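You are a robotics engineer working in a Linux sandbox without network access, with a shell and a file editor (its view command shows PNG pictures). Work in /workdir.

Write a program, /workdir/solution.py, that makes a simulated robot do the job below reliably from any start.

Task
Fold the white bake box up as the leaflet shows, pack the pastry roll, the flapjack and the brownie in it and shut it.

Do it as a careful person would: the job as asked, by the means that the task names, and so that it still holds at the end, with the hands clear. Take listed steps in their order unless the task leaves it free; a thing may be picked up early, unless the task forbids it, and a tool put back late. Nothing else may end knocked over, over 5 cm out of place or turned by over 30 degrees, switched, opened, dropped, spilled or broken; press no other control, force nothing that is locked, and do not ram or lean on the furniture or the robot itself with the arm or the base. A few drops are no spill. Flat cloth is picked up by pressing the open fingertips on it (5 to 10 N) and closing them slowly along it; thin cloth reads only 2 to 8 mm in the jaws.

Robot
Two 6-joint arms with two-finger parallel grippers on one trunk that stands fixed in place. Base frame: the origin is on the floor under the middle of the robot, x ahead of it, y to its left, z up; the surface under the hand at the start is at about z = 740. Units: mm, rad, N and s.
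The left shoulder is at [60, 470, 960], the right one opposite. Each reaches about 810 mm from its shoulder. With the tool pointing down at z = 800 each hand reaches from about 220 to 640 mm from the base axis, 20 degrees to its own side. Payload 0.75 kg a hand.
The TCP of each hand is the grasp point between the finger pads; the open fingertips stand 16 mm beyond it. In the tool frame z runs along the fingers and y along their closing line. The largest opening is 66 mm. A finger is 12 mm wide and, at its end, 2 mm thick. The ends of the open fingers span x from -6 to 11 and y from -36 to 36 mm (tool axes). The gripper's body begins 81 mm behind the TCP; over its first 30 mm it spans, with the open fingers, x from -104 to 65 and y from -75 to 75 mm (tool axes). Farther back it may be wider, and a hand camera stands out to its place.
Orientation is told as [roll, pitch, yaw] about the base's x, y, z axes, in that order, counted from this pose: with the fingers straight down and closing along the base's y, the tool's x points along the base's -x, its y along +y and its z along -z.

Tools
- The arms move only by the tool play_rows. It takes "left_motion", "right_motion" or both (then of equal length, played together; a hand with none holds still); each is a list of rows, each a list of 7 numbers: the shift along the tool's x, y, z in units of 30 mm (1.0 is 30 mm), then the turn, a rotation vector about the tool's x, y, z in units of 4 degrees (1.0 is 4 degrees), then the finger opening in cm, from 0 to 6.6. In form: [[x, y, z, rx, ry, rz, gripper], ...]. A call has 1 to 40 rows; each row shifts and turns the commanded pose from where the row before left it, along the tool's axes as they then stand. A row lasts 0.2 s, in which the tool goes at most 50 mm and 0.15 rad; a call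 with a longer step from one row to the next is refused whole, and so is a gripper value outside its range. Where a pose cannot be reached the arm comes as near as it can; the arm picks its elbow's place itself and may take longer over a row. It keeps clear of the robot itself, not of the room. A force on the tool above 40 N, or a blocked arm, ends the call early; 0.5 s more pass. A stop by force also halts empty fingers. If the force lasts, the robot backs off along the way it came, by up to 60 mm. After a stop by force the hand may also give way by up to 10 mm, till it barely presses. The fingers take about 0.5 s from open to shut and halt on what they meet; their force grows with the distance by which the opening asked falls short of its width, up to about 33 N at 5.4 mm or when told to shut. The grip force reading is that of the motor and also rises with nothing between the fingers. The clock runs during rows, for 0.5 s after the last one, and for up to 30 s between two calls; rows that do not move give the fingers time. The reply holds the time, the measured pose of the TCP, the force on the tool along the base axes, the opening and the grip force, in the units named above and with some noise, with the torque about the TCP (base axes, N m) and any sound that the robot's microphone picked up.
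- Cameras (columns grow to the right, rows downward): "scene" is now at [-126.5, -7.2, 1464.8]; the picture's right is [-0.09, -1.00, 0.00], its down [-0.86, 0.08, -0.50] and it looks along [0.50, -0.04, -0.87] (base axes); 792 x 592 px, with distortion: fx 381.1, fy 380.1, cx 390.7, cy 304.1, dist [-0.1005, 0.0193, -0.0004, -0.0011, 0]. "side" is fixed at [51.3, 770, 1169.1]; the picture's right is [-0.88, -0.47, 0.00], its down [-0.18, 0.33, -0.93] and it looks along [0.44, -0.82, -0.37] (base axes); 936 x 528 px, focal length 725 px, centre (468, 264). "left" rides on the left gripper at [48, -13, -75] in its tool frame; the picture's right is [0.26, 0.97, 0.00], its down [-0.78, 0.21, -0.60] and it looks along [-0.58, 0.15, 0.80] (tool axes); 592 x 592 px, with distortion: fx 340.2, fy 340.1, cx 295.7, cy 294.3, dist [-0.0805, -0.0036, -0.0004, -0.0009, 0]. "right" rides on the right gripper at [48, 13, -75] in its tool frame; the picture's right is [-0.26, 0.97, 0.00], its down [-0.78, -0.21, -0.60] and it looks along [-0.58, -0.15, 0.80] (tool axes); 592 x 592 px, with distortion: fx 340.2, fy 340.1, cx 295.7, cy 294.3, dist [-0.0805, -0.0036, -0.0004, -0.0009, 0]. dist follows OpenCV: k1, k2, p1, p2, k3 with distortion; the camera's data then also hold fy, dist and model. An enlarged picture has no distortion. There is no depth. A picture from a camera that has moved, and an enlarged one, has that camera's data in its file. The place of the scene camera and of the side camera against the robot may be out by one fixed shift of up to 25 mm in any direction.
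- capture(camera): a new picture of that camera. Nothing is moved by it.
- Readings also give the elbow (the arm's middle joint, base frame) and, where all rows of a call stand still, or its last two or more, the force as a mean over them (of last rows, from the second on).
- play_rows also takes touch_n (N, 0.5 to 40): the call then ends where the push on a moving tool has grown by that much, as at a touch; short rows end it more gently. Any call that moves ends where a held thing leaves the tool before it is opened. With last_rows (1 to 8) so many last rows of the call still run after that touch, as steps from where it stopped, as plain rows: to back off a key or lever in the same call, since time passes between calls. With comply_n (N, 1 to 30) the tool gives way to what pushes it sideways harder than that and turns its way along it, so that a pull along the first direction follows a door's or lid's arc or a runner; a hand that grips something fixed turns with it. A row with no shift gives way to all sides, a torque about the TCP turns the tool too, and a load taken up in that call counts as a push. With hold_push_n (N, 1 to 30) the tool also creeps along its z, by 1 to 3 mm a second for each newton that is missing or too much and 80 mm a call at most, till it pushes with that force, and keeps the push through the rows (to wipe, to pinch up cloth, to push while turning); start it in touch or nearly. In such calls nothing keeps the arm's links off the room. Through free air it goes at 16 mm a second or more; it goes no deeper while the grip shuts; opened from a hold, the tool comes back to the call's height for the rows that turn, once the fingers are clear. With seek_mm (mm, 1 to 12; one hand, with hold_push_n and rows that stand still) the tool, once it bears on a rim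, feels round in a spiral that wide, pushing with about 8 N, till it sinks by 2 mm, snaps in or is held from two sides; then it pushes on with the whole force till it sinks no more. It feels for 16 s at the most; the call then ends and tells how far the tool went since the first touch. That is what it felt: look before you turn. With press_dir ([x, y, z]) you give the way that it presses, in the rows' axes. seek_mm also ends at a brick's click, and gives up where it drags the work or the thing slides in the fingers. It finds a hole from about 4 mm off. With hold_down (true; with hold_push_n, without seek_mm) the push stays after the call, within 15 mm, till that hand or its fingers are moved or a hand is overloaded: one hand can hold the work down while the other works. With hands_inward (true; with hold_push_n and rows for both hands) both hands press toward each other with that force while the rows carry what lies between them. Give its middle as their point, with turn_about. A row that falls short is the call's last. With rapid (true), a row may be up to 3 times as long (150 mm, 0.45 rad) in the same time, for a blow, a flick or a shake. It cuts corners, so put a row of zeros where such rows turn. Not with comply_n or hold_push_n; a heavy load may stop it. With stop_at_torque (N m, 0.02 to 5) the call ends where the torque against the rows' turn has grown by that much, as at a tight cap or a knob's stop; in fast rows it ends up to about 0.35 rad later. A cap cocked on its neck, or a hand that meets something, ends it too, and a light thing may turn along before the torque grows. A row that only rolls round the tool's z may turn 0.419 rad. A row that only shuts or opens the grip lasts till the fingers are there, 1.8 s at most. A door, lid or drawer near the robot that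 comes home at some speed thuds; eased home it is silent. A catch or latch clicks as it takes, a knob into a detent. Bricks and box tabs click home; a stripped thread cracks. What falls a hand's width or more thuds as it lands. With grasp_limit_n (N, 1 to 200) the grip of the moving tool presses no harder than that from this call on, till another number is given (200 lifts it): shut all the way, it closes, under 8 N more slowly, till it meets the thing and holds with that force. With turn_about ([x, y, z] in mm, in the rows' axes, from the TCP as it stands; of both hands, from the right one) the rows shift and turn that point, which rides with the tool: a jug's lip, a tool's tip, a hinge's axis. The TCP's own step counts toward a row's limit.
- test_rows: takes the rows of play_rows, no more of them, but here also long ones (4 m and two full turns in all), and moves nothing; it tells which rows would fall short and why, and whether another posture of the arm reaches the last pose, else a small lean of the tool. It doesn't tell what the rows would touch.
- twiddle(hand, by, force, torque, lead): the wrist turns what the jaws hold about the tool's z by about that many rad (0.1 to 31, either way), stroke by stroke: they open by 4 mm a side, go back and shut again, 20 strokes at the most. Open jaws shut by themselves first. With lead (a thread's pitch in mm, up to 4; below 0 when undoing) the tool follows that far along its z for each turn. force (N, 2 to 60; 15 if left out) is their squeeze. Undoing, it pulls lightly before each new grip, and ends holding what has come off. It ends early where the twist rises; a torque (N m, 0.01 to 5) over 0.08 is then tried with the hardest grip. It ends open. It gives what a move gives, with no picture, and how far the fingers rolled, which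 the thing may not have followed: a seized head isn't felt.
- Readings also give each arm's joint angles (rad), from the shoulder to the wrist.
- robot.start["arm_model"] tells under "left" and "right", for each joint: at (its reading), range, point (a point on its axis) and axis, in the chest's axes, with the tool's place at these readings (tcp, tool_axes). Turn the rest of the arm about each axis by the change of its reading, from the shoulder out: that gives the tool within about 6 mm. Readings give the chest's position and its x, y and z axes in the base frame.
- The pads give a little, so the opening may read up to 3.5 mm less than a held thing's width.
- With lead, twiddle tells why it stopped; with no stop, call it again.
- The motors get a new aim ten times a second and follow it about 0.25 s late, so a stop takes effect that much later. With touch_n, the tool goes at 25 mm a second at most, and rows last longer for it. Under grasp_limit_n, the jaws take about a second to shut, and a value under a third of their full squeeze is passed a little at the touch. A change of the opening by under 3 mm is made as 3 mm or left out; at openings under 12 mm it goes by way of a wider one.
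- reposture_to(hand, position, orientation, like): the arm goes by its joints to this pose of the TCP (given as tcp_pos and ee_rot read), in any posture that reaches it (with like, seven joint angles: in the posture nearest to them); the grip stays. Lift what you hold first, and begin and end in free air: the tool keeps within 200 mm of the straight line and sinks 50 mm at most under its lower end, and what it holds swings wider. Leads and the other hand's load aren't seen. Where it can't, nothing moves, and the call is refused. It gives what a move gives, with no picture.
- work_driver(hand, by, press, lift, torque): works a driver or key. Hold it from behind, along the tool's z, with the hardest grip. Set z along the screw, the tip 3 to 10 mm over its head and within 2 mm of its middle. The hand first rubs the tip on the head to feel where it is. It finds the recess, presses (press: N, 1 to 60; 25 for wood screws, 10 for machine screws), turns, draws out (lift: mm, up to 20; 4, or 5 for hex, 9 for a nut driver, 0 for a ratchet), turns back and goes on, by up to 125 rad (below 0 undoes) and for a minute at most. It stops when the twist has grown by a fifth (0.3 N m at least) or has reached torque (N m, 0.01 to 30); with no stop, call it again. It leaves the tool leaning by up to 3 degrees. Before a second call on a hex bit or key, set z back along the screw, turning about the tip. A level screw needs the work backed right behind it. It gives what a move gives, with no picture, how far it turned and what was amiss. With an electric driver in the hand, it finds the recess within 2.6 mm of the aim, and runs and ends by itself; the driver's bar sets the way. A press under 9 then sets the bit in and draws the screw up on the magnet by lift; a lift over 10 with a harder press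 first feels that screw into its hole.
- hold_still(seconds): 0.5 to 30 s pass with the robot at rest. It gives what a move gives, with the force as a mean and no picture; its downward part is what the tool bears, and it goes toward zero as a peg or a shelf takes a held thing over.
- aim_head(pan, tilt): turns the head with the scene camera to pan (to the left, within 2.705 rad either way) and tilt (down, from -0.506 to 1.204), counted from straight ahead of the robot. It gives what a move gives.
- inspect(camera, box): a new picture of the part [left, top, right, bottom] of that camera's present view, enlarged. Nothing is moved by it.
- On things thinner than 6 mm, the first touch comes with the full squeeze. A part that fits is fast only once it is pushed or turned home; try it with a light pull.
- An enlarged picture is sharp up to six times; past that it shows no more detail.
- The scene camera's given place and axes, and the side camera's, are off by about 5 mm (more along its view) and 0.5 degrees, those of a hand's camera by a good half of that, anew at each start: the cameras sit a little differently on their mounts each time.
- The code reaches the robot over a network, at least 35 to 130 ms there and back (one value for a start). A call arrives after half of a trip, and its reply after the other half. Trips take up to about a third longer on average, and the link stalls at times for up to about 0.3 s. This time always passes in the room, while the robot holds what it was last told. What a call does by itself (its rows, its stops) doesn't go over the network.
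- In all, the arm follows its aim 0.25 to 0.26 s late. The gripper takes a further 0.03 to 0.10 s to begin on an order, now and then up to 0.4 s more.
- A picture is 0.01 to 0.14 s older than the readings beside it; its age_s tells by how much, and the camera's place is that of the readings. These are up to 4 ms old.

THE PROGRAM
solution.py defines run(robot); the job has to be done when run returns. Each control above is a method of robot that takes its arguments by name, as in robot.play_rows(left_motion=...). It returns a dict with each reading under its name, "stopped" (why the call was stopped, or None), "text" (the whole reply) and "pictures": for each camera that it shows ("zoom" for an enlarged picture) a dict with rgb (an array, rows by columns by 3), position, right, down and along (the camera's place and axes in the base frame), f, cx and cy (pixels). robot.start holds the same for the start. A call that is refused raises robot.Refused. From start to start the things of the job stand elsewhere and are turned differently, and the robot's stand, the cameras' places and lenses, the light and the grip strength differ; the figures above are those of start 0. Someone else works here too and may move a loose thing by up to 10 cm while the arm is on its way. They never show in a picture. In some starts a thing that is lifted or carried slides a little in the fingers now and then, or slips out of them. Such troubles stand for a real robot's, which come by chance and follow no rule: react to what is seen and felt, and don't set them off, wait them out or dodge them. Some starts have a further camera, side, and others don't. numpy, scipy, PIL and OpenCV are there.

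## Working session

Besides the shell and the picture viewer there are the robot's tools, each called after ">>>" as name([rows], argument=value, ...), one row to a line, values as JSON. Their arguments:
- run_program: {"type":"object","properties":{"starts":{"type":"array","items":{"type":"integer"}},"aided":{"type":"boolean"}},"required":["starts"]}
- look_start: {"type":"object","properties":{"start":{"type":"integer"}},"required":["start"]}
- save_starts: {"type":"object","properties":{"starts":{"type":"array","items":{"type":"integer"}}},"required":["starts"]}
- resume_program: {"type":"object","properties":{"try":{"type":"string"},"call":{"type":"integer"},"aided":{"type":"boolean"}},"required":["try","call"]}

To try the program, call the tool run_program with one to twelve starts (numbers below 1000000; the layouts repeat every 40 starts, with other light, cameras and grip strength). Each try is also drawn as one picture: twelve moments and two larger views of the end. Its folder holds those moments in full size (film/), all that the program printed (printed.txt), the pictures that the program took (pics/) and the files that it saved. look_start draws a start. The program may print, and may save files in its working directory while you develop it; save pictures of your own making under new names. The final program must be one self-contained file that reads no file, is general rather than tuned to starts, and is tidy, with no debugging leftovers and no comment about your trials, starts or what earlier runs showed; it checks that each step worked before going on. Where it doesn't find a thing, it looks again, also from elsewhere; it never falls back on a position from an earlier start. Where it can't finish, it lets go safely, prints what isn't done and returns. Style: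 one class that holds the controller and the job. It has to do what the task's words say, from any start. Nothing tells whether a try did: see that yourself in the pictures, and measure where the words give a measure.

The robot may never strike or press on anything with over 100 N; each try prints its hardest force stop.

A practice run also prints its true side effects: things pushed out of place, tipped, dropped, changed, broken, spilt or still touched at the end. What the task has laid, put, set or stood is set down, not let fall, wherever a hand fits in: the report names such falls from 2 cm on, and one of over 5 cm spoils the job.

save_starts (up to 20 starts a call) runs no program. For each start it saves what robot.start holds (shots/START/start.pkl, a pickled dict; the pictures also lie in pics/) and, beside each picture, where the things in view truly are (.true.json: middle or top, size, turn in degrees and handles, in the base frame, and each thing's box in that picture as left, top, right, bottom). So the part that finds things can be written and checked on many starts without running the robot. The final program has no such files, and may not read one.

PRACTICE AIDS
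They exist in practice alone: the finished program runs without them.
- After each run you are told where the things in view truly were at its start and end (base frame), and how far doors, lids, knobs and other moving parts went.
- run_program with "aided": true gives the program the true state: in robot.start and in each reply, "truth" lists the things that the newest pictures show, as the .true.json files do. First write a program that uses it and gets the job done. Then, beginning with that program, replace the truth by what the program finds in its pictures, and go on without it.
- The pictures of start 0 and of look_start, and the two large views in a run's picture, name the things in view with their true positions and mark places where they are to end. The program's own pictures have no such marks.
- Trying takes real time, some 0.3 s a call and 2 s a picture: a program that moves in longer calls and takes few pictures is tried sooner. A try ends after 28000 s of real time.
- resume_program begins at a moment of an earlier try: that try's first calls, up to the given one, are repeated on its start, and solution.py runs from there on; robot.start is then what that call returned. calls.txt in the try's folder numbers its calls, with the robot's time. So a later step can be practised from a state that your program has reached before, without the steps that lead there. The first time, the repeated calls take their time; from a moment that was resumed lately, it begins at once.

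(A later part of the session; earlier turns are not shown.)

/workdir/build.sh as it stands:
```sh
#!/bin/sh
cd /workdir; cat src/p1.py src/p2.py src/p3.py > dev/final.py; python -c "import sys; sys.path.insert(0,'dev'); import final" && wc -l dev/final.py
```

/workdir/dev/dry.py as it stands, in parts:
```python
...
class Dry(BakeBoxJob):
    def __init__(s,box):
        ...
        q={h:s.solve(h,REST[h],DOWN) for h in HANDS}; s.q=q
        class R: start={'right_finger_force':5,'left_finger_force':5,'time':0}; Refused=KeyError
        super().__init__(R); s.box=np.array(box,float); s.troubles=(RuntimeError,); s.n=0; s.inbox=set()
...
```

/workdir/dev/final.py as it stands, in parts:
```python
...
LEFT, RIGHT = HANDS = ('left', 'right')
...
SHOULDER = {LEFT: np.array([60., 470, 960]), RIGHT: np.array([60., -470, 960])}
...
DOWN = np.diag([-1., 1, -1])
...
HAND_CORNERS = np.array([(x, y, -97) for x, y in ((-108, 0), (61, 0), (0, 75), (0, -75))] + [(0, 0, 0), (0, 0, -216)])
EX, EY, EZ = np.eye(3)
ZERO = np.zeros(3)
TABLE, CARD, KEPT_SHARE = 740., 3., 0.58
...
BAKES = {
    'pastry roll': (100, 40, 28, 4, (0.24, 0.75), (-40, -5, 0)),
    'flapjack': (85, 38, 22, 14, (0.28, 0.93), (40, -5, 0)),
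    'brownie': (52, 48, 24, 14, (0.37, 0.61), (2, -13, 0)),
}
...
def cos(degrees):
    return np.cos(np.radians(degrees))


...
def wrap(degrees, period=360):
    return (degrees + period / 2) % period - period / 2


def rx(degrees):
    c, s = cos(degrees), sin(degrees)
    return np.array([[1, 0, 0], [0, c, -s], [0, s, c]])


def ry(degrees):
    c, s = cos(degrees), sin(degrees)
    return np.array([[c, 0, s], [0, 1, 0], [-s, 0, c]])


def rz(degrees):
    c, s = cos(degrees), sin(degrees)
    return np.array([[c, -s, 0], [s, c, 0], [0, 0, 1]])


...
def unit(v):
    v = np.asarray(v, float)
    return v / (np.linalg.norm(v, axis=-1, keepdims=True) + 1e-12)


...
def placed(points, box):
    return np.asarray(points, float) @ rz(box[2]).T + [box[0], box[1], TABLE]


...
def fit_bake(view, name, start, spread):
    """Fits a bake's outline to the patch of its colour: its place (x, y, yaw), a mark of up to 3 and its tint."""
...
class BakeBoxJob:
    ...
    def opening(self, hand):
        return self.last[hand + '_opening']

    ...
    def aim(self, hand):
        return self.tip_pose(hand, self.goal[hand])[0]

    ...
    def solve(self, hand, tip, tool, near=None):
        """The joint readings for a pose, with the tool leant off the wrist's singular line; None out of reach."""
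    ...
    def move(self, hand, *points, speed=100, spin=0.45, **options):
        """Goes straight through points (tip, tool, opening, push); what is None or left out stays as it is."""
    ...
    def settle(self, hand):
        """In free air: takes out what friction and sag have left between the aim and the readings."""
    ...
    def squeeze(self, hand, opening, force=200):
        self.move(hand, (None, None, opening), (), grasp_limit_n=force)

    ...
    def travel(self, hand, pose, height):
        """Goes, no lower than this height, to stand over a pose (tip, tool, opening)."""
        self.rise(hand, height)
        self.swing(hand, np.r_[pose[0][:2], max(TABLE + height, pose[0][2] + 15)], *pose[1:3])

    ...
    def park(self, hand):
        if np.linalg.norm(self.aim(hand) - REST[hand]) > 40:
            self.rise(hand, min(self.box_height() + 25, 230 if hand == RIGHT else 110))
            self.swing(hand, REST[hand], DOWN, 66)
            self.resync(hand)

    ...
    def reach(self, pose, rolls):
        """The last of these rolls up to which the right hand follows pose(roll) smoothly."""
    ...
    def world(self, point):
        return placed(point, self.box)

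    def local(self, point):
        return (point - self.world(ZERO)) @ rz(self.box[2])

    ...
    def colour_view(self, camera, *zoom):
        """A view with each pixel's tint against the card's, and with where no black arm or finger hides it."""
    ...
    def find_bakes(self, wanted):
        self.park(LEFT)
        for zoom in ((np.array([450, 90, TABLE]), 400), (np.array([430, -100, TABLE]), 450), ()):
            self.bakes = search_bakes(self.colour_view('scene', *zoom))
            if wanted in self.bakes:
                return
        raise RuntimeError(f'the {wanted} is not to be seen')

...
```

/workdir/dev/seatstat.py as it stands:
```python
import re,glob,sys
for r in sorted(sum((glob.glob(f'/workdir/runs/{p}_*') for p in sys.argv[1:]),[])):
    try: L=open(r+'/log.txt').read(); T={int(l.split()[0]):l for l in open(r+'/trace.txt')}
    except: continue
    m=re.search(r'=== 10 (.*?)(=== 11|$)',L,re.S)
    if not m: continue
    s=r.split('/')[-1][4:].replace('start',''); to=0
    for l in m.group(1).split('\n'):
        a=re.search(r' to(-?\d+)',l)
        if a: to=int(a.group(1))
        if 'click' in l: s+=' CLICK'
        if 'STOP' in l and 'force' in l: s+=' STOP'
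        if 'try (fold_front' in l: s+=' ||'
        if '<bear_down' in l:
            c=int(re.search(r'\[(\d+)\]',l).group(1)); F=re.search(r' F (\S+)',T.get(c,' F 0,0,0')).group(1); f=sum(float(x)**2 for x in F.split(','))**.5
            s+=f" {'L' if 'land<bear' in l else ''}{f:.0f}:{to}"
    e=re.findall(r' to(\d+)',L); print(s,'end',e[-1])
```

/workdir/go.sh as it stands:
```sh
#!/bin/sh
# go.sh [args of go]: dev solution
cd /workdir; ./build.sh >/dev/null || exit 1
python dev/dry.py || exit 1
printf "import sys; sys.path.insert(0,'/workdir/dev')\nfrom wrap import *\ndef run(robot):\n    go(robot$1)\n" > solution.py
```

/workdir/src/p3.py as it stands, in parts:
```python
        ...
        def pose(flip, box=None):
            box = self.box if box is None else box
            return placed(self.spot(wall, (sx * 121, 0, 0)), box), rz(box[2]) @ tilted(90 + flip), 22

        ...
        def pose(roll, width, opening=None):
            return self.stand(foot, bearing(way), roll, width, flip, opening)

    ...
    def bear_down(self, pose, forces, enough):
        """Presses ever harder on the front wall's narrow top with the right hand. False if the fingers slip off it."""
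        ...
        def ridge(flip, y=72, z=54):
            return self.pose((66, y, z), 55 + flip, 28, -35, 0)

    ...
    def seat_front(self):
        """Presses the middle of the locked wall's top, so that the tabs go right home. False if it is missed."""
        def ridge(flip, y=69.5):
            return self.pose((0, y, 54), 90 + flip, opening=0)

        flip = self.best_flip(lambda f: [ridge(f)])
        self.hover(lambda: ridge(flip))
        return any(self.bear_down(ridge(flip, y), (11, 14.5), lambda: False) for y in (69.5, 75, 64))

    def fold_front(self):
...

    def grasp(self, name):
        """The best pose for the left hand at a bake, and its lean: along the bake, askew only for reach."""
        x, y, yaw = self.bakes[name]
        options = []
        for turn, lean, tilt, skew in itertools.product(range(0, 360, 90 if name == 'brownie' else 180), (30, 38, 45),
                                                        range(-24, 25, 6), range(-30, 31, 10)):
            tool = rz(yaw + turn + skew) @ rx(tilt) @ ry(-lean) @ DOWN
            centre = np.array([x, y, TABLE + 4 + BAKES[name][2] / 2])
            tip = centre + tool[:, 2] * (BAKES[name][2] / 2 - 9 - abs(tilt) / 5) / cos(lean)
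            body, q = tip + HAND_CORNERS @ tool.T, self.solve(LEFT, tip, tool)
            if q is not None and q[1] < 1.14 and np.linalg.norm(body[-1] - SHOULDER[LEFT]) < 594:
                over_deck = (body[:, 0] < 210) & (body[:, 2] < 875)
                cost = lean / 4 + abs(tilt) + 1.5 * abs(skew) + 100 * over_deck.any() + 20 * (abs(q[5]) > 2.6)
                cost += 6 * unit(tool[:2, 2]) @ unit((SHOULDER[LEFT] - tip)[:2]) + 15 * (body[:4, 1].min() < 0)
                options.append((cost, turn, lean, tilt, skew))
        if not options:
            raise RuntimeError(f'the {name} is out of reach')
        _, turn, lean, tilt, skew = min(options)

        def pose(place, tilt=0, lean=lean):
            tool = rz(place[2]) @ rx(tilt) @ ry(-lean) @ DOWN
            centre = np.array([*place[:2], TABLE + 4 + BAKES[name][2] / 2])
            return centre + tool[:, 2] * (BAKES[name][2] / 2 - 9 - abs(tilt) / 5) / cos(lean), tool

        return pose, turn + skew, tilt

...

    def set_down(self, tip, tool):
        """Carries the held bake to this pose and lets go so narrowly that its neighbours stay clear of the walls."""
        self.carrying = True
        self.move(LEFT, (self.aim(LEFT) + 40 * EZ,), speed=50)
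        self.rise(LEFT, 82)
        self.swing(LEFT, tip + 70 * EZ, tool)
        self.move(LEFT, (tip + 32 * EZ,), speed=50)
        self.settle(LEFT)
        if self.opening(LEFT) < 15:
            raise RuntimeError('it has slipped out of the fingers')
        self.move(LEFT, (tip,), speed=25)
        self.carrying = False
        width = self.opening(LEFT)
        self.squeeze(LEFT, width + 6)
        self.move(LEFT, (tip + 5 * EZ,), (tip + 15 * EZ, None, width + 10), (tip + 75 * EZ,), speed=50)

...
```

```bash
cd /workdir; ./lg 090_start105 790 900 v; ls runs/090_start105/mark*; ls runs | tail -15
```

```text
[790] ~raise_back: | r 84,-195,23 lag 2,1,2 w30 g0
[791] ~squeeze<raise_back: LW92 | r 84,-195,23 lag 2,1,1 w2 g10
[792] ~raise_back: ba73 li2 | r 84,-86,124 lag 0,0,-3 w2 g10
[794] ~raise_back: ba38 LW90 | r 84,-156,93 lag -0,1,1 w2 g9
[795] ~squeeze<raise_back: ba34 li0 | r 84,-156,93 lag -0,-0,1 w26 g0
[796] ~raise_back: | r 84,-159,183 lag 0,-1,3 w26 g0
[797] ~rise<park: | l -30,6,110 lag -0,0,0 w0 g0
[800] ~swing<park: | l 165,617,210 lag 1,-2,2 w66 g0
[803] ~swing<park: | r -193,-381,210 lag 1,0,3 w66 g0
[805] look ba .96/.97/.97: ba33 LW90
[805] = end: ba33 fl59 LBE89 LW90 RS89 RBE90 RW92
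[805] === 15 pack the pastry roll t=1732
[806] bakes pa 362,164,-30 (err -0,-6,1) fl 300,207,-39 (err -0,-5,0) br 234,252,65 (err -1,-4,2)
[806] truly pa 364,166,-31 fl 302,208,-40 br 238,252,-27
[806] * try (pack)
[809] ~swing<travel: | l 355,188,85 lag -0,1,0 w62 g0
[810] ~put: | l 355,188,60 lag 0,1,0 w62 g0
[815] ~put: | l 362,163,18 lag 1,-1,6 w62 g0
[816] ~squeeze<put: | l 362,163,18 lag 1,-1,1 w46 g1
[817] ~put: | l 362,163,13 lag 1,-1,4 w47 g1
[818] ~squeeze<put: | l 362,163,13 lag 1,-2,5 w42 g5
[819] ~set_down<put: | l 362,163,53 lag -1,1,-5 w37 g3
[820] ~rise<set_down: | l 362,163,82 lag -1,-0,-4 w36 g4
[821] ~swing<set_down: | l -40,-8,83 lag 2,-1,3 w36 g4
[822] ~set_down<put: | l -40,-8,45 lag 0,-0,0 w36 g4
[826] ~set_down<put: | l -40,-8,13 lag -0,-5,5 w34 g3
[827] ~squeeze<set_down: | l -40,-8,13 lag 0,-4,5 w40 g0
[828] ~set_down<put: | l -40,-8,88 lag -1,0,1 w44 g0
[829] ~rise<park: | l -40,-8,110 lag -2,1,1 w44 g0
[832] ~swing<park: | l 154,621,210 lag -1,-1,2 w66 g0
[834] look .97/.97:
[835] bakes pa -39,-7,0 (err 1,-3,1) fl 299,208,-42 (err -1,-5,-3) br 237,252,63 (err 2,-3,-0)
[835] truly pa -39,-6,-1 fl 302,208,-40 br 238,252,-27
[835] = end: ba33 fl59 LBE89 LW90 RS89 RBE90 RW92
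[835] === 16 pack the flapjack t=1802
[836] bakes pa -40,-6,-1 (err -0,-3,0) fl 299,208,-42 (err -1,-5,-2) br 237,251,64 (err 1,-4,1)
[836] truly pa -39,-6,-1 fl 302,208,-40 br 238,252,-27
[836] * try (pack)
[839] ~swing<travel: | l 309,231,85 lag 3,-1,0 w60 g0
[840] ~put: | l 309,231,57 lag 0,1,1 w60 g0
[845] ~put: | l 299,208,15 lag 0,-1,-0 w60 g0
[846] ~squeeze<put: | l 299,208,15 lag 1,-2,-0 w45 g0
[847] ~put: | l 299,208,13 lag 1,-2,1 w45 g0
[848] ~squeeze<put: | l 299,208,13 lag 1,-2,1 w40 g5
[849] STOP stopped in row 4 (left hand): the held thing left the tool; the commanded pose is now the measured one
[851] ~set_down<put: | l 299,206,47 lag -2,1,-4 w0 g7
[851] TROUBLE stopped in row 4 (left hand): the held thing left the tool; the commanded pose is now the measured one
[853] ~squeeze<withdraw: | l 297,209,38 lag 1,-1,1 w10 g0
[855] ~squeeze<withdraw: | r -185,-382,209 lag 0,-1,-0 w66 g0
[856] ~rise<park: | l 297,209,110 lag 0,-2,3 w10 g0
[859] ~swing<park: | l 154,622,210 lag 3,-1,5 w66 g0
[861] look .96/.96:
[862] bakes pa -41,-7,0 (err -1,-4,1) fl 301,207,-42 (err 0,-5,-0) br 234,252,64 (err -2,-4,1)
[862] truly pa -39,-6,-1 fl 303,208,-42 br 238,252,-27
[862] * try (pack)
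[865] ~swing<travel: | l 310,230,85 lag 0,-1,-1 w60 g0
[866] ~put: | l 310,230,57 lag -0,-1,-0 w60 g0
[871] ~put: | l 301,207,15 lag -1,1,-1 w60 g0
[872] ~squeeze<put: | l 301,207,15 lag 0,-1,-1 w44 g0
[873] ~put: | l 301,207,13 lag 0,-1,1 w44 g0
[874] ~squeeze<put: | l 301,207,13 lag 0,-2,1 w40 g4
[875] STOP stopped in row 4 (left hand): the held thing left the tool; the commanded pose is now the measured one
[877] ~set_down<put: | l 301,206,52 lag -0,0,-2 w0 g0
[877] TROUBLE stopped in row 4 (left hand): the held thing left the tool; the commanded pose is now the measured one
[879] ~squeeze<withdraw: | l 300,207,45 lag 2,-1,4 w10 g0
[881] ~squeeze<withdraw: | r -184,-382,209 lag 0,0,0 w66 g0
[882] ~rise<park: | l 300,207,110 lag 1,-0,0 w10 g0
[885] ~swing<park: | l 154,622,210 lag 2,-0,4 w66 g0
[887] look .96/.96:
[888] bakes pa -41,-7,1 (err -1,-4,1) fl 304,205,-42 (err -0,-5,-0) br 237,252,64 (err 2,-4,0)
[888] truly pa -39,-6,-1 fl 307,205,-42 br 238,252,-27
[888] * try (pack)
[891] ~swing<travel: | l 314,229,85 lag 1,1,-1 w60 g0
[892] ~put: | l 314,229,57 lag 2,0,3 w60 g0
[897] ~put: | l 304,205,15 lag 0,1,0 w60 g0
[898] ~squeeze<put: | l 304,205,15 lag 1,-1,0 w45 g0
[899] ~put: | l 304,205,13 lag 1,-1,2 w45 g0
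[900] ~squeeze<put: | l 304,205,13 lag 1,-1,2 w40 g3
runs/090_start105/mark0.pkl
runs/090_start105/mark10.pkl
runs/090_start105/mark100.pkl
runs/090_start105/mark1004.pkl
runs/090_start105/mark136.pkl
runs/090_start105/mark153.pkl
runs/090_start105/mark166.pkl
runs/090_start105/mark179.pkl
runs/090_start105/mark248.pkl
runs/090_start105/mark269.pkl
runs/090_start105/mark286.pkl
runs/090_start105/mark300.pkl
runs/090_start105/mark316.pkl
runs/090_start105/mark329.pkl
runs/090_start105/mark364.pkl
runs/090_start105/mark381.pkl
runs/090_start105/mark401.pkl
runs/090_start105/mark419.pkl
runs/090_start105/mark43.pkl
runs/090_start105/mark470.pkl
runs/090_start105/mark536.pkl
runs/090_start105/mark547.pkl
runs/090_start105/mark56.pkl
runs/090_start105/mark581.pkl
runs/090_start105/mark600.pkl
runs/090_start105/mark613.pkl
runs/090_start105/mark625.pkl
runs/090_start105/mark661.pkl
runs/090_start105/mark680.pkl
runs/090_start105/mark693.pkl
runs/090_start105/mark709.pkl
runs/090_start105/mark728.pkl
runs/090_start105/mark746.pkl
runs/090_start105/mark764.pkl
runs/090_start105/mark77.pkl
runs/090_start105/mark805.pkl
runs/090_start105/mark806.pkl
runs/090_start105/mark835.pkl
runs/090_start105/mark836.pkl
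runs/090_start105/mark862.pkl
runs/090_start105/mark888.pkl
runs/090_start105/mark914.pkl
runs/090_start105/mark937.pkl
runs/090_start105/mark963.pkl
runs/090_start105/mark987.pkl
089_start109
089_start110
089_start111
090_start103
090_start105
090_start108
090_start109
090_start80
090_start81
090_start82
090_start83
090_start84
090_start85
090_start86
090_start87
```

View /workdir/runs/090_start105/film.png

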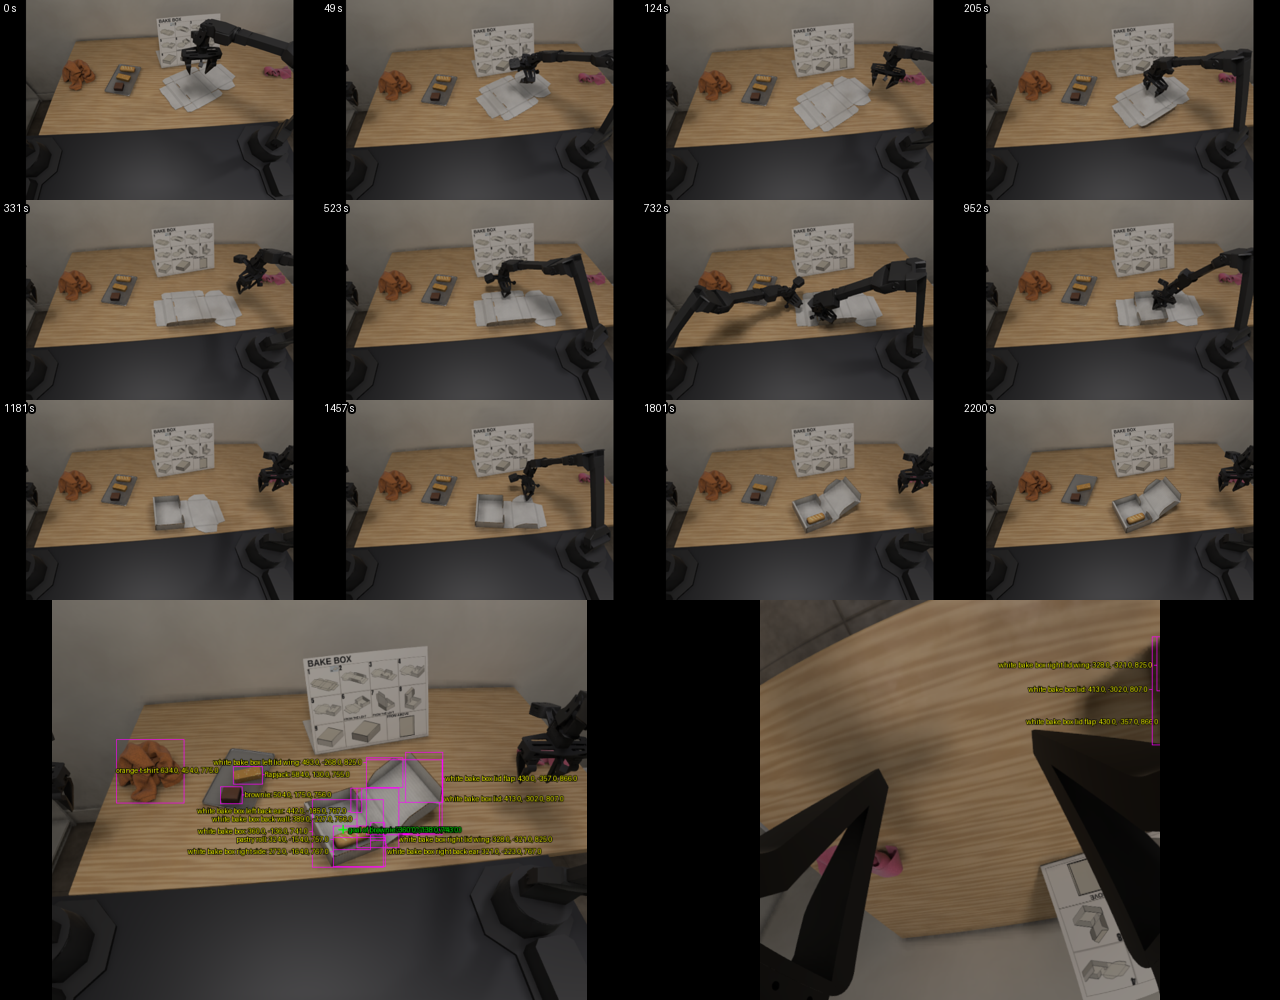

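```bash
cd /workdir; ./lg 090_start105 900 1030 v | grep -v "park\|withdraw"
```

```text
[900] ~squeeze<put: | l 304,205,13 lag 1,-1,2 w40 g3
[901] STOP stopped in row 4 (left hand): the held thing left the tool; the commanded pose is now the measured one
[903] ~set_down<put: | l 303,206,48 lag -0,0,-1 w0 g0
[903] TROUBLE stopped in row 4 (left hand): the held thing left the tool; the commanded pose is now the measured one
[913] look .96/.96:
[914] bakes pa -39,-6,0 (err 1,-3,1) fl 306,204,-42 (err 0,-5,-0) br 234,252,65 (err -2,-4,1)
[914] truly pa -39,-6,-1 fl 309,205,-42 br 238,252,-27
[914] * try (pack)
[917] ~swing<travel: | l 316,227,85 lag 1,-1,-1 w60 g0
[918] ~put: | l 316,227,57 lag -1,0,-1 w60 g0
[920] ~put: | l 308,206,15 lag 1,1,-1 w60 g0
[921] ~squeeze<put: | l 308,206,15 lag 1,-1,-0 w45 g0
[922] ~put: | l 308,206,13 lag 1,-1,2 w45 g0
[923] ~squeeze<put: | l 308,206,13 lag 2,-1,2 w40 g4
[924] STOP stopped in row 4 (left hand): the held thing left the tool; the commanded pose is now the measured one
[926] ~set_down<put: | l 308,207,45 lag 0,1,-1 w0 g1
[926] TROUBLE stopped in row 4 (left hand): the held thing left the tool; the commanded pose is now the measured one
[936] look .96/.96:
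[937] bakes pa -40,-6,1 (err 1,-3,1) fl 308,203,-42 (err -1,-4,-0) br 234,252,65 (err -2,-4,1)
[937] truly pa -39,-6,-1 fl 311,203,-42 br 238,252,-27
[937] * try (pack)
[940] ~swing<travel: | l 318,227,85 lag -1,-0,0 w60 g0
[941] ~put: | l 318,227,57 lag -3,1,-1 w60 g0
[946] ~put: | l 309,203,15 lag -1,2,-0 w60 g0
[947] ~squeeze<put: | l 309,203,15 lag -0,-0,0 w44 g0
[948] ~put: | l 309,203,13 lag -0,-0,2 w44 g0
[949] ~squeeze<put: | l 309,203,13 lag -0,-1,2 w40 g3
[950] STOP stopped in row 4 (left hand): the held thing left the tool; the commanded pose is now the measured one
[952] ~set_down<put: | l 309,204,52 lag -0,-0,-1 w0 g0
[952] TROUBLE stopped in row 4 (left hand): the held thing left the tool; the commanded pose is now the measured one
[962] look .97/.97:
[963] bakes pa -41,-7,1 (err -1,-4,1) fl 310,202,-41 (err -1,-5,-0) br 234,252,65 (err -2,-5,1)
[963] truly pa -39,-6,-1 fl 313,202,-41 br 238,252,-27
[963] * try (pack)
[966] ~swing<travel: | l 319,226,85 lag 0,1,-2 w60 g0
[967] ~put: | l 319,226,57 lag 1,1,2 w60 g0
[970] ~put: | l 310,202,15 lag 1,1,-0 w60 g0
[971] ~squeeze<put: | l 310,202,15 lag 2,-0,-1 w45 g0
[972] ~put: | l 310,202,13 lag 2,-0,1 w45 g0
[973] ~squeeze<put: | l 310,202,13 lag 2,-0,-1 w40 g3
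[974] STOP stopped in row 4 (left hand): the held thing left the tool; the commanded pose is now the measured one
[976] ~set_down<put: | l 312,202,48 lag -0,0,-1 w0 g6
[976] TROUBLE stopped in row 4 (left hand): the held thing left the tool; the commanded pose is now the measured one
[986] look .96/.97:
[987] bakes pa -39,-6,-1 (err 2,-3,-0) fl 314,199,-41 (err -0,-5,0) br 233,252,65 (err -2,-4,1)
[987] truly pa -39,-6,-1 fl 317,200,-42 br 238,252,-27
[987] * try (pack)
[989] ~swing<travel: | l 320,225,85 lag -1,2,-2 w60 g0
[990] ~put: | l 320,225,59 lag 0,1,0 w60 g0
[992] ~put: | l 315,200,17 lag -0,2,0 w60 g0
[993] ~squeeze<put: | l 315,200,17 lag 0,1,-0 w44 g0
[994] ~put: | l 315,200,13 lag 0,1,2 w44 g0
[995] ~squeeze<put: | l 315,200,13 lag 0,0,2 w40 g5
[996] ~swivel<put: | l 301,215,13 lag 2,-0,5 w39 g5
[997] ~squeeze<swivel: | l 301,215,13 lag 2,-0,5 w48 g0
[998] ~swivel<put: | l 301,215,73 lag 1,2,1 w60 g0
[1003] look .96/.96:
[1004] bakes pa -39,-6,-1 (err 1,-3,-0) fl 300,213,-7 (err -1,-5,-0) br 228,252,66 (err -2,-5,1)
[1004] truly pa -39,-6,-1 fl 303,214,-7 br 232,252,-26
[1004] * try (pack)
[1006] ~swing<travel: | l 303,237,85 lag -1,2,-1 w60 g0
[1007] ~put: | l 303,237,55 lag 0,1,2 w60 g0
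[1016] bakes pa -40,-7,1 (err 1,-3,1) fl 292,185,-7 (err -1,-5,-0) br 231,252,63 (err 1,-4,-1)
[1016] truly pa -39,-6,-1 fl 295,185,-7 br 232,252,-26
[1017] look .96/.96:
[1018] bakes pa -41,-7,0 (err -1,-4,1) fl 292,186,-7 (err -1,-4,-0) br 231,252,64 (err 1,-4,-1)
[1018] truly pa -39,-6,-1 fl 295,185,-7 br 232,252,-26
```

```bash
cd /workdir; python - <<'EOF'
import sys; sys.path.insert(0,'dev'); from sub import sub
s=open('src/p3.py').read()
a=s.index("    def grasp(self, name):"); b=s.index("    def set_down(self, tip, tool):")
new='''    def holding(self, name, place, lean, tilt=0):
        """The left hand's pose at a bake that lies at this place: leant along it, and tilted across it."""
        tool = rz(place[2]) @ rx(tilt) @ ry(-lean) @ DOWN
        centre = np.array([*place[:2], TABLE + 4 + BAKES[name][2] / 2])
        return centre + tool[:, 2] * (BAKES[name][2] / 2 - 9 - abs(tilt) / 5) / cos(lean), tool

    def grasp(self, name, place):
        """Cost, turn, lean and tilt of the best grasp of a bake at this place; tilted or askew only for reach."""
        options = []
        for turn, lean, tilt, skew in itertools.product(range(0, 360, 90 if name == 'brownie' else 180), (30, 38, 45),
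                                                        range(-24, 25, 6), range(-30, 31, 10)):
            tip, tool = self.holding(name, place + (turn + skew) * EZ, lean, tilt)
            body, q = tip + HAND_CORNERS @ tool.T, self.solve(LEFT, tip, tool)
            if q is not None and q[1] < 1.14 and np.linalg.norm(body[-1] - SHOULDER[LEFT]) < 594:
                over_deck = (body[:, 0] < 210) & (body[:, 2] < 875)
                cost = lean / 4 + abs(tilt) + 1.5 * abs(skew) + 100 * over_deck.any() + 20 * (abs(q[5]) > 2.6)
                cost += 6 * unit(tool[:2, 2]) @ unit((SHOULDER[LEFT] - tip)[:2]) + 15 * (body[:4, 1].min() < 0)
                options.append((cost, turn + skew, lean, tilt))
        return min(options, default=(np.inf, 0, 0, 0))

    def handier(self, name, place, lean, tilt):
        """The place close by, to which a bake can be slid in this grasp, at which it is easiest to take anew."""
        away = unit((place - SHOULDER[LEFT]) * (1, 1, 0))
        options = {(0, 0): self.grasp(name, place)[0]}
        for pull, turn in itertools.product((0, 20), (-35, -20, 0, 20, 35)):
            there = place - pull * away + turn * EZ
            tip, tool = self.holding(name, there, lean, tilt)
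            if (pull or turn) and self.solve(LEFT, tip - 4 * EZ, tool) is not None:
                options[pull, turn] = self.grasp(name, there)[0] + 2 + abs(turn) / 20
        pull, turn = min(options, key=options.get)
        return place - pull * away + turn * EZ

    def put(self, name):
        """Takes a bake, with a soft grip, and sets it down in its lane of the box.

        A square-edged bake would slip from a tilted hand, so that is only slid to where a level hand can take it.
        """
        self.park(RIGHT)
        known = self.bakes[name]
        cost, turn, lean, tilt = self.grasp(name, known)
        if cost == np.inf:
            raise RuntimeError(f'the {name} is out of reach')
        place, in_box = known + turn * EZ, np.abs(self.local(placed(ZERO, known))[:2]).max() < 85
        better = self.handier(name, place, lean, tilt) if tilt and name != 'pastry roll' and not in_box else place
        tip, tool = self.holding(name, place, lean, tilt)
        back = -unit(tool[:, 2] * (1, 1, 0))
        self.travel(LEFT, (tip + 25 * back, tool, min(66, BAKES[name][1] + (12 if in_box else 22))), 85)
        self.move(LEFT, (tip + 25 * back + (60 if in_box else 42) * EZ,))
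        self.settle(LEFT)
        seen, mark, _ = fit_bake(self.colour_view(LEFT), name, known, 3)
        if mark < 1.3 and not in_box:
            self.find_bakes(name)
            if np.abs(self.bakes[name] - known)[:2].max() > 5:
                return
            self.travel(LEFT, (tip, tool, min(66, BAKES[name][1] + 22)), 85)
        elif not in_box:
            tip = tip + np.clip(seen - known, -9, 9) * (0.5, 0.5, 0)
        self.move(LEFT, (tip + 30 * EZ,), (tip,), speed=40)
        if tilt:
            self.squeeze(LEFT, BAKES[name][1] + 7, 5)
            self.move(LEFT, (tip - abs(tilt) / 5 * EZ,))
        self.squeeze(LEFT, 0, 5)
        if self.opening(LEFT) < 15:
            self.squeeze(LEFT, 60)
        elif (better != place).any():
            self.slide_to(*self.holding(name, better, lean, tilt))
        else:
            self.set_down(*self.holding(name, (*self.world(BAKES[name][5])[:2], self.box[2] - 90), lean))

    def slide_to(self, tip, tool):
        """Slides the held bake over the sheet to this pose, and lets go."""
        tip = np.r_[tip[:2], self.aim(LEFT)[2]]
        self.move(LEFT, (tip, tool), speed=25, spin=0.3)
        self.squeeze(LEFT, self.opening(LEFT) + 9)
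        self.move(LEFT, (tip + 15 * EZ, None, 60), (tip + 60 * EZ,), speed=50)

'''
s=s[:a]+new+s[b:]
s=s.replace('''        return any(self.bear_down(ridge(flip, y), (11, 14.5), lambda: False) for y in (69.5, 75, 64))
''','''        return any(self.bear_down(ridge(flip, y), (11, 14, 16.5, 19, 21.5), firm) for y in (69.5, 75, 64))
''').replace('''            return self.pose((0, y, 54), 90 + flip, opening=0)

''','''            return self.pose((0, y, 54), 90 + flip, opening=0)

        def firm():
            return abs(self.last['right_contact_force'][2]) > 31

''')
open('src/p3.py','w').write(s)
EOF
./build.sh; cat > dev/graspmap.py <<'EOF'
import sys,glob,json,time; sys.path.insert(0,'/workdir/dev')
from final import *
class J(BakeBoxJob):
    def __init__(s): s.offset={h:np.zeros(6) for h in HANDS}; s.bakes={}
j=J()
def story(n,p):
    p=np.array(p,float); out=f'{n[:2]} {np.round(p)}:'
    for k in range(5):
        t=time.time()
        cost,turn,lean,tilt=j.grasp(n,p)
        if cost==np.inf: return out+' OUT'
        out+=f' [c{cost:.0f} l{lean} t{tilt} s{wrap(turn,90):.0f}]'
        if not tilt: break
        place=p+turn*EZ; b=j.handier(n,place,lean,tilt)
        if not (b!=place).any(): return out+' lift tilted'
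        out+=f' -> {np.round(b-place).astype(int).tolist()} {time.time()-t:.1f}s'; p=b
    return out
for p in [(584,154,-112),(655,141,-101),(640,141,-112),(584,130,-77),(620,100,-112),(660,120,-125),(600,200,-112),(560,160,-112),(570,160,-120),(690,130,-112)]: print(story('flapjack',p))
for p in [(294,160,-67),(655,141,-101),(600,141,-112),(260,160,-67),(280,130,-67)]: print(story('brownie',p))
EOF
python dev/graspmap.py; python dev/seatstat.py 090 | head -40
```

```text
1776 dev/final.py
fl [ 584.  154. -112.]: [c17 l30 t12 s0] -> [-17, 10, 35] 0.2s [c3 l30 t0 s0]
fl [ 655.  141. -101.]: [c27 l30 t24 s0] -> [-18, 10, 35] 0.1s [c3 l30 t0 s0]
fl [ 640.  141. -112.]: [c42 l30 t24 s10] -> [-17, 10, 35] 0.2s [c3 l30 t0 s0]
fl [584. 130. -77.]: [c3 l30 t0 s0]
fl [ 620.  100. -112.]: [c27 l30 t24 s0] -> [-17, 11, 35] 0.1s [c3 l30 t0 s0]
fl [ 660.  120. -125.]: [c71 l30 t-24 s-30] -> [-17, 10, -35] 0.2s [c2 l30 t0 s0]
fl [ 600.  200. -112.]: [c17 l30 t12 s0] -> [-18, 9, 35] 0.2s [c4 l30 t0 s0]
fl [ 560.  160. -112.]: [c6 l30 t0 s0]
fl [ 570.  160. -120.]: [c12 l30 t6 s0] -> [-17, 10, 35] 0.2s [c4 l30 t0 s0]
fl [ 690.  130. -112.]: OUT
br [294. 160. -67.]: [c8 l30 t-6 s0] -> [0, 0, -20] 0.8s [c3 l30 t0 s0]
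br [ 655.  141. -101.]: [c2 l30 t0 s0]
br [ 600.  141. -112.]: [c2 l30 t0 s0]
br [260. 160. -67.]: [c8 l30 t0 s0]
br [280. 130. -67.]: [c9 l30 t0 s0]
103 L28:59 34:62 27:64 34:75 CLICK STOP 0:80 24:80 || L14:79 23:79 25:79 7:79 end 78
105 L14:73 CLICK 28:82 6:82 || L22:83 25:88 33:90 6:90 end 90
108 CLICK L26:80 8:80 || L15:80 23:85 27:90 8:90 end 90
109 CLICK L25:81 7:81 || L18:83 34:90 34:90 8:90 end 90
80 L22:72 CLICK 28:81 8:81 || L18:80 22:88 32:88 7:88 end 89
81 L20:79 CLICK 25:79 6:79 || L16:80 22:85 29:90 7:90 end 90
82 L15:59 22:60 26:60 STOP 7:77 6:77 L16:77 CLICK 29:80 7:80 || L19:79 24:79 28:81 7:81 end 80
83 CLICK L23:80 9:80 || L18:83 30:89 32:89 9:89 end 88
84 L22:59 31:61 35:61 CLICK 37:80 19:80 || L18:79 25:83 39:90 7:90 end 85
85 STOP L19:73 CLICK 22:81 9:81 || L20:81 26:85 32:90 7:90 end 88
86 L22:79 CLICK 33:79 9:81 || L15:81 32:90 31:90 13:90 end 90
87 CLICK L26:80 7:80 || L15:80 26:86 33:90 6:90 end 90
```

```bash
cd /workdir; grep -n "=== 18" runs/090_start83/log.txt runs/090_start80/log.txt; A=$(grep "=== 18" runs/090_start83/log.txt | sed 's/\[\([0-9]*\)\].*/\1/'); ./lg 090_start83 $A 99999 v | grep -v park; A=$(grep "=== 18" runs/090_start80/log.txt | sed 's/\[\([0-9]*\)\].*/\1/'); ./lg 090_start80 $A 99999 v | grep -v park
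```

```text
runs/090_start83/log.txt:685:[938] === 18 shut the lid t=2113
runs/090_start80/log.txt:600:[839] === 18 shut the lid t=1960
[938] bakes pa -58,1,0 (err -5,-2,-0) fl 55,-7,0 (err -4,-5,0) br 4,-10,87 (err -2,-2,-4)
[938] truly pa -57,0,-0 fl 57,-5,-0 br 3,-10,1
[938] = end: ba30 fl57 LW90 RS89 RBE89 RW89
[938] === 18 shut the lid t=2113
[938] * try (shut)
[941] ~swing<travel: | l 0,102,90 lag 1,-3,0 w40 g0
[942] ~sweep_lid<shut_lid: | l 0,77,40 lag 1,-3,0 w40 g0
[947] ~swing<sweep_lid: | r 0,-295,109 lag -0,-2,-0 w0 g25
[948] ~sweep_lid<shut_lid: | r 0,-235,69 lag -0,-2,0 w0 g25
[952] ~press<sweep_lid: | r -0,-225,86 lag 1,-1,1 w0 g25
[953] ~press<sweep_lid: li6 | r -0,-133,156 lag 1,-1,1 w0 g26
[954] ~press<sweep_lid: | r -0,-76,162 lag 1,-0,2 w0 g25
[955] ~press<sweep_lid: li11 | r -0,-54,157 lag 2,-2,3 w0 g25
[956] ~press<sweep_lid: li22 | r 0,-33,146 lag 0,-2,2 w0 g25
[957] ~press<sweep_lid: ba90 li33 | r 0,-20,132 lag -1,-1,2 w0 g26
[958] ~press<sweep_lid: li45 | r -0,-9,115 lag 0,1,3 w0 g26
[959] ~press<sweep_lid: li43 | r -0,-41,85 lag 2,0,3 w0 g25
[960] ~press<sweep_lid: to88 in91 | r 0,-71,66 lag 2,1,3 w65 g0
[961] ~press<sweep_lid: | r 0,-66,61 lag 3,-1,2 w65 g0
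[962] ~press<tuck_flap: li45 | r -0,-56,62 lag 2,-3,0 w62 g0
[963] ~press<tuck_flap: li53 | r 0,-53,60 lag 1,-4,-0 w62 g0
[964] ~tuck_flap<shut_lid: | l -0,59,139 lag -2,2,-0 w34 g0
[968] STOP stopped in row 11 (left hand): the force on the tool passed its limit at 40 N (the readings are from after the stop); the commanded pose is now the measured one
[970] ~tuck_flap<shut_lid: ba84 li67 | l 3,40,115 lag -0,0,-0 w30 g0
[971] ~leave_lid<shut_lid: ba89 li58 | l 3,61,171 lag -0,1,-0 w33 g0
[972] ~leave_lid<shut_lid: ba86 li49 | r 2,-74,68 lag 0,-2,0 w62 g0
[973] ~leave_lid<shut_lid: li35 | r 0,-270,110 lag 0,-1,0 w62 g0
[973] TROUBLE stopped in row 11 (left hand): the force on the tool passed its limit at 40 N (the readings are from after the stop); the commanded pose is now the measured one
[975] ~squeeze<withdraw: | l 3,64,168 lag -2,1,-2 w43 g0
[977] ~squeeze<withdraw: | r -0,-271,109 lag -1,-0,0 w66 g0
[987] look li fl .85/.86/.85: ba49 li35
[987] * try (shut)
[990] ~swing<travel: | l -0,102,90 lag 1,-2,-0 w40 g0
[991] ~sweep_lid<shut_lid: | l 0,77,40 lag 2,-1,-2 w40 g0
[996] ~swing<sweep_lid: | r -0,-190,95 lag 0,1,1 w0 g25
[997] ~sweep_lid<shut_lid: | r -0,-130,55 lag 1,-1,1 w0 g25
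[1000] ~press<sweep_lid: | r -0,-111,56 lag 1,-1,0 w0 g25
[1001] ~press<sweep_lid: ba69 li37 | r -0,-85,77 lag 0,-2,0 w0 g26
[1002] ~press<sweep_lid: ba86 li42 | r -0,-49,88 lag 1,-2,1 w0 g25
[1003] ~press<sweep_lid: li50 | r 0,-44,83 lag 1,-0,2 w0 g25
[1004] ~press<sweep_lid: ba83 li56 | r 0,-71,66 lag 1,0,2 w65 g0
[1005] ~press<sweep_lid: | r -0,-66,61 lag 1,-1,1 w65 g0
[1006] ~press<tuck_flap: ba88 li52 | r -0,-56,62 lag 1,-2,-1 w62 g0
[1007] ~press<tuck_flap: ba90 li57 | r -0,-53,60 lag 0,-1,-1 w62 g0
[1008] ~tuck_flap<shut_lid: | l -0,61,136 lag -1,1,2 w34 g0
[1012] ~tuck_flap<shut_lid: ba88 li60 fl95 | l 0,33,109 lag 1,2,-1 w35 g2
[1013] ~tuck_flap<shut_lid: li80 fl93 | l -0,46,71 lag 0,1,0 w32 g1
[1014] ~press<tuck_flap: | r 0,-50,56 lag -3,-3,-6 w62 g1
[1015] ~press<tuck_flap: li82 | r -0,-48,52 lag -2,-3,-2 w62 g0
[1016] ~tuck_flap<shut_lid: | l 0,79,108 lag -1,0,0 w35 g0
[1017] ~press<tuck_flap: li90 fl89 | r 0,-46,48 lag -2,-3,-3 w62 g0
[1018] ~leave_lid<shut_lid: | l -0,119,153 lag 0,3,-0 w35 g0
[1019] ~leave_lid<shut_lid: | r 0,-52,58 lag -1,-0,-1 w62 g0
[1020] ~leave_lid<shut_lid: | r 0,-270,110 lag 1,0,-1 w62 g0
[1029] look li .98/.97/.97: ba87 li90 fl(88)
[1029] = end: ba87 li90 LBE89 RS89 RBE89 RW89
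[839] bakes pa -60,-8,6 (err -3,-1,-1) fl 56,-6,-6 (err -3,-2,-4) br 6,-9,88 (err 0,3,-1)
[839] truly pa -59,-8,7 fl 57,-5,-2 br 2,-11,89
[839] = end: ba31 fl57 LW90 RS89 RBE89 RW91
[839] === 18 shut the lid t=1960
[839] * try (shut)
[842] ~swing<travel: | l 0,102,90 lag -0,3,-5 w40 g0
[843] ~sweep_lid<shut_lid: | l -0,77,40 lag -1,4,-7 w40 g0
[848] ~swing<sweep_lid: | r 0,-294,110 lag -0,-2,-1 w0 g22
[849] ~sweep_lid<shut_lid: | r 0,-234,70 lag 0,-3,-1 w0 g22
[852] ~press<sweep_lid: | r 0,-224,87 lag 1,0,-2 w0 g22
[853] ~press<sweep_lid: li6 | r -0,-133,156 lag 1,0,0 w0 g22
[854] ~press<sweep_lid: | r -0,-76,162 lag -0,1,0 w0 g22
[855] ~press<sweep_lid: li13 | r 0,-54,157 lag 1,-1,0 w0 g22
[856] ~press<sweep_lid: li25 | r -0,-33,146 lag 2,-1,1 w0 g22
[857] ~press<sweep_lid: ba90 li36 | r -0,-20,132 lag 2,2,3 w0 g22
[858] ~press<sweep_lid: li48 | r 0,-9,115 lag 1,2,3 w0 g22
[859] ~press<sweep_lid: | r 0,-41,85 lag 3,3,4 w0 g22
[860] ~press<sweep_lid: in92 | r -0,-71,66 lag 1,1,2 w65 g0
[861] ~press<sweep_lid: | r -0,-66,61 lag 2,-0,1 w65 g0
[862] ~press<tuck_flap: li51 | r 0,-56,62 lag 1,-3,-1 w62 g0
[863] ~press<tuck_flap: li59 | r -0,-53,60 lag 2,-2,-2 w62 g0
[864] ~tuck_flap<shut_lid: li58 | l 0,62,134 lag -0,1,-1 w34 g0
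[868] ~tuck_flap<shut_lid: fl104 | l -0,34,108 lag 0,2,-0 w34 g2
[869] ~tuck_flap<shut_lid: ba88 li78 fl108 | l -0,46,71 lag 1,-1,-1 w34 g0
[870] ~press<tuck_flap: fl104 | r 0,-50,56 lag -1,-2,-5 w62 g0
[871] ~press<tuck_flap: ba90 li76 fl110 | r 0,-48,52 lag -1,-1,0 w62 g0
[872] ~tuck_flap<shut_lid: fl98 | l -0,79,108 lag 0,-1,-0 w37 g0
[873] ~press<tuck_flap: li84 fl95 | r 0,-46,48 lag -0,-1,0 w62 g0
[874] ~leave_lid<shut_lid: | l 0,119,153 lag -2,-1,1 w37 g0
[875] ~leave_lid<shut_lid: ba87 li88 fl91 | r -0,-52,58 lag -1,1,-2 w62 g0
[876] ~leave_lid<shut_lid: | r -0,-270,110 lag -0,-0,0 w62 g0
[885] look li .98/.98/.98: ba87 li(88) fl(88)
[885] * try (shut)
[888] ~swing<travel: | r 0,50,103 lag 1,2,3 w50 g0
[890] look r .98/.99: in92(90) fl91(88)
[891] ~descend<press_lid: | r -0,50,79 lag 1,3,2 w50 g0
[895] ~press_lid: | r 0,50,72 lag -1,1,1 w50 g0
[896] ~press_lid: | r 0,50,66 lag -2,1,1 w50 g0
[897] ~press_lid: li90 | r -0,50,60 lag -2,2,1 w50 g0
[898] ~press_lid: li92 fl87 | r 0,50,54 lag -3,1,-1 w50 g0
[905] look li .98/.98/.98: in(90) li(94) fl(88)
[905] = end: ba88 RS89(91) RBE90 RW91
```

```bash
cd /workdir; ./go.sh ""; cat solution.py
```

```text
import sys; sys.path.insert(0,'/workdir/dev')
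from wrap import *
def run(robot):
    go(robot)
Traceback (most recent call last):
  File "/workdir/dev/dry.py", line 27, in <module>
    j=Dry(box); j.work(); print('dry',box,j.n,'calls')
                ~~~~~~^^
  File "/workdir/dev/final.py", line 1765, in work
    steps[0][1]()
    ~~~~~~~~~~~^^
  File "/workdir/dev/final.py", line 1469, in fold_front
    self.insist(lambda: any(seated), lambda: seated.append(self.seat_front()))
    ~~~~~~~~~~~^^^^^^^^^^^^^^^^^^^^^^^^^^^^^^^^^^^^^^^^^^^^^^^^^^^^^^^^^^^^^^^
  File "/workdir/dev/final.py", line 1064, in insist
    act()
    ~~~^^
  File "/workdir/dev/final.py", line 1469, in <lambda>
    self.insist(lambda: any(seated), lambda: seated.append(self.seat_front()))
                                                           ~~~~~~~~~~~~~~~^^
  File "/workdir/dev/final.py", line 1463, in seat_front
    return any(self.bear_down(ridge(flip, y), (11, 14, 16.5, 19, 21.5), firm) for y in (69.5, 75, 64))
  File "/workdir/dev/final.py", line 1463, in <genexpr>
    return any(self.bear_down(ridge(flip, y), (11, 14, 16.5, 19, 21.5), firm) for y in (69.5, 75, 64))
               ~~~~~~~~~~~~~~^^^^^^^^^^^^^^^^^^^^^^^^^^^^^^^^^^^^^^^^^^^^^^^^
  File "/workdir/dev/dry.py", line 22, in bear_down
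    def bear_down(s,*a): r=super().bear_down(*a); s.clicked=True; return r
                           ~~~~~~~~~~~~~~~~~^^^^
  File "/workdir/dev/final.py", line 1412, in bear_down
    if on_top() and not enough():
                        ~~~~~~^^
  File "/workdir/dev/final.py", line 1459, in firm
    return abs(self.last['right_contact_force'][2]) > 31
               ~~~~~~~~~^^^^^^^^^^^^^^^^^^^^^^^
KeyError: 'right_contact_force'
```

```bash
cd /workdir; sed -i "s/'left_finger_force':5,'time':0}/'left_finger_force':5,'time':0,'right_contact_force':[0,0,0]}/" dev/dry.py; ./go.sh ""; cat solution.py; grep -n "bear_down" runs/090_start103/log.txt | head -3; awk '$2=="play" && $3=="r"' runs/090_start103/trace.txt | sed -n '1,1p'; cat dev/seatstat.py
```

```text
dry (388, -37, 4) 639 calls
dry (444, -196, -156) 668 calls
import sys; sys.path.insert(0,'/workdir/dev')
from wrap import *
def run(robot):
    go(robot)
322:[467]     ~land<bear_down: box 369,-120,-0 err -3,-1,-0.2 TILT1 | r 66,72,54 lag 0,0,2 w0 g16
323:[468]     ~push<bear_down: box 369,-120,-0 err -3,-1,-0.2 TILT1 to62 in117 | r 66,72,54 lag 0,0,2 w0 g16
324:[469]     ~push<bear_down: box 369,-120,-1 err -3,-1,0.3 TILT1 to64 in115 | r 66,72,54 lag -0,0,2 w0 g16
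6 play r 35 q [0.054, -0.131, 1.872, -0.0, 1.397, 0.047] sent-q [-4, -30, 0, 0, -4, 1] F 14,2,4 T [0.0, 0.38, -0.06]
import re,glob,sys
for r in sorted(sum((glob.glob(f'/workdir/runs/{p}_*') for p in sys.argv[1:]),[])):
    try: L=open(r+'/log.txt').read(); T={int(l.split()[0]):l for l in open(r+'/trace.txt')}
    except: continue
    m=re.search(r'=== 10 (.*?)(=== 11|$)',L,re.S)
    if not m: continue
    s=r.split('/')[-1][4:].replace('start',''); to=0
    for l in m.group(1).split('\n'):
        a=re.search(r' to(-?\d+)',l)
        if a: to=int(a.group(1))
        if 'click' in l: s+=' CLICK'
        if 'STOP' in l and 'force' in l: s+=' STOP'
        if 'try (fold_front' in l: s+=' ||'
        if '<bear_down' in l:
            c=int(re.search(r'\[(\d+)\]',l).group(1)); F=re.search(r' F (\S+)',T.get(c,' F 0,0,0')).group(1); f=sum(float(x)**2 for x in F.split(','))**.5
            s+=f" {'L' if 'land<bear' in l else ''}{f:.0f}:{to}"
    e=re.findall(r' to(\d+)',L); print(s,'end',e[-1])
```

```bash
cd /workdir; for r in 103 82 84 105 86; do grep "<bear_down" runs/090_start$r/log.txt | tail -5 | sed 's/\[\([0-9]*\)\].*/\1/' | while read c; do grep "^$c " runs/090_start$r/trace.txt | sed 's/.* F //;s/ T .*//' | tr '\n' ' '; done; echo; done
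```

```text
18,15,-5 -1,-4,13 -4,-7,22 -1,-2,25 -1,-2,-7 
-1,-0,-7 2,2,19 -0,-1,24 3,3,28 -0,0,-7 
15,10,-6 -3,-3,18 -3,-4,25 11,15,34 0,0,-7 
2,1,-6 5,8,20 4,7,24 3,3,33 -0,-1,-6 
-3,-2,-8 -2,-5,14 12,14,26 4,4,30 8,9,-4 
```

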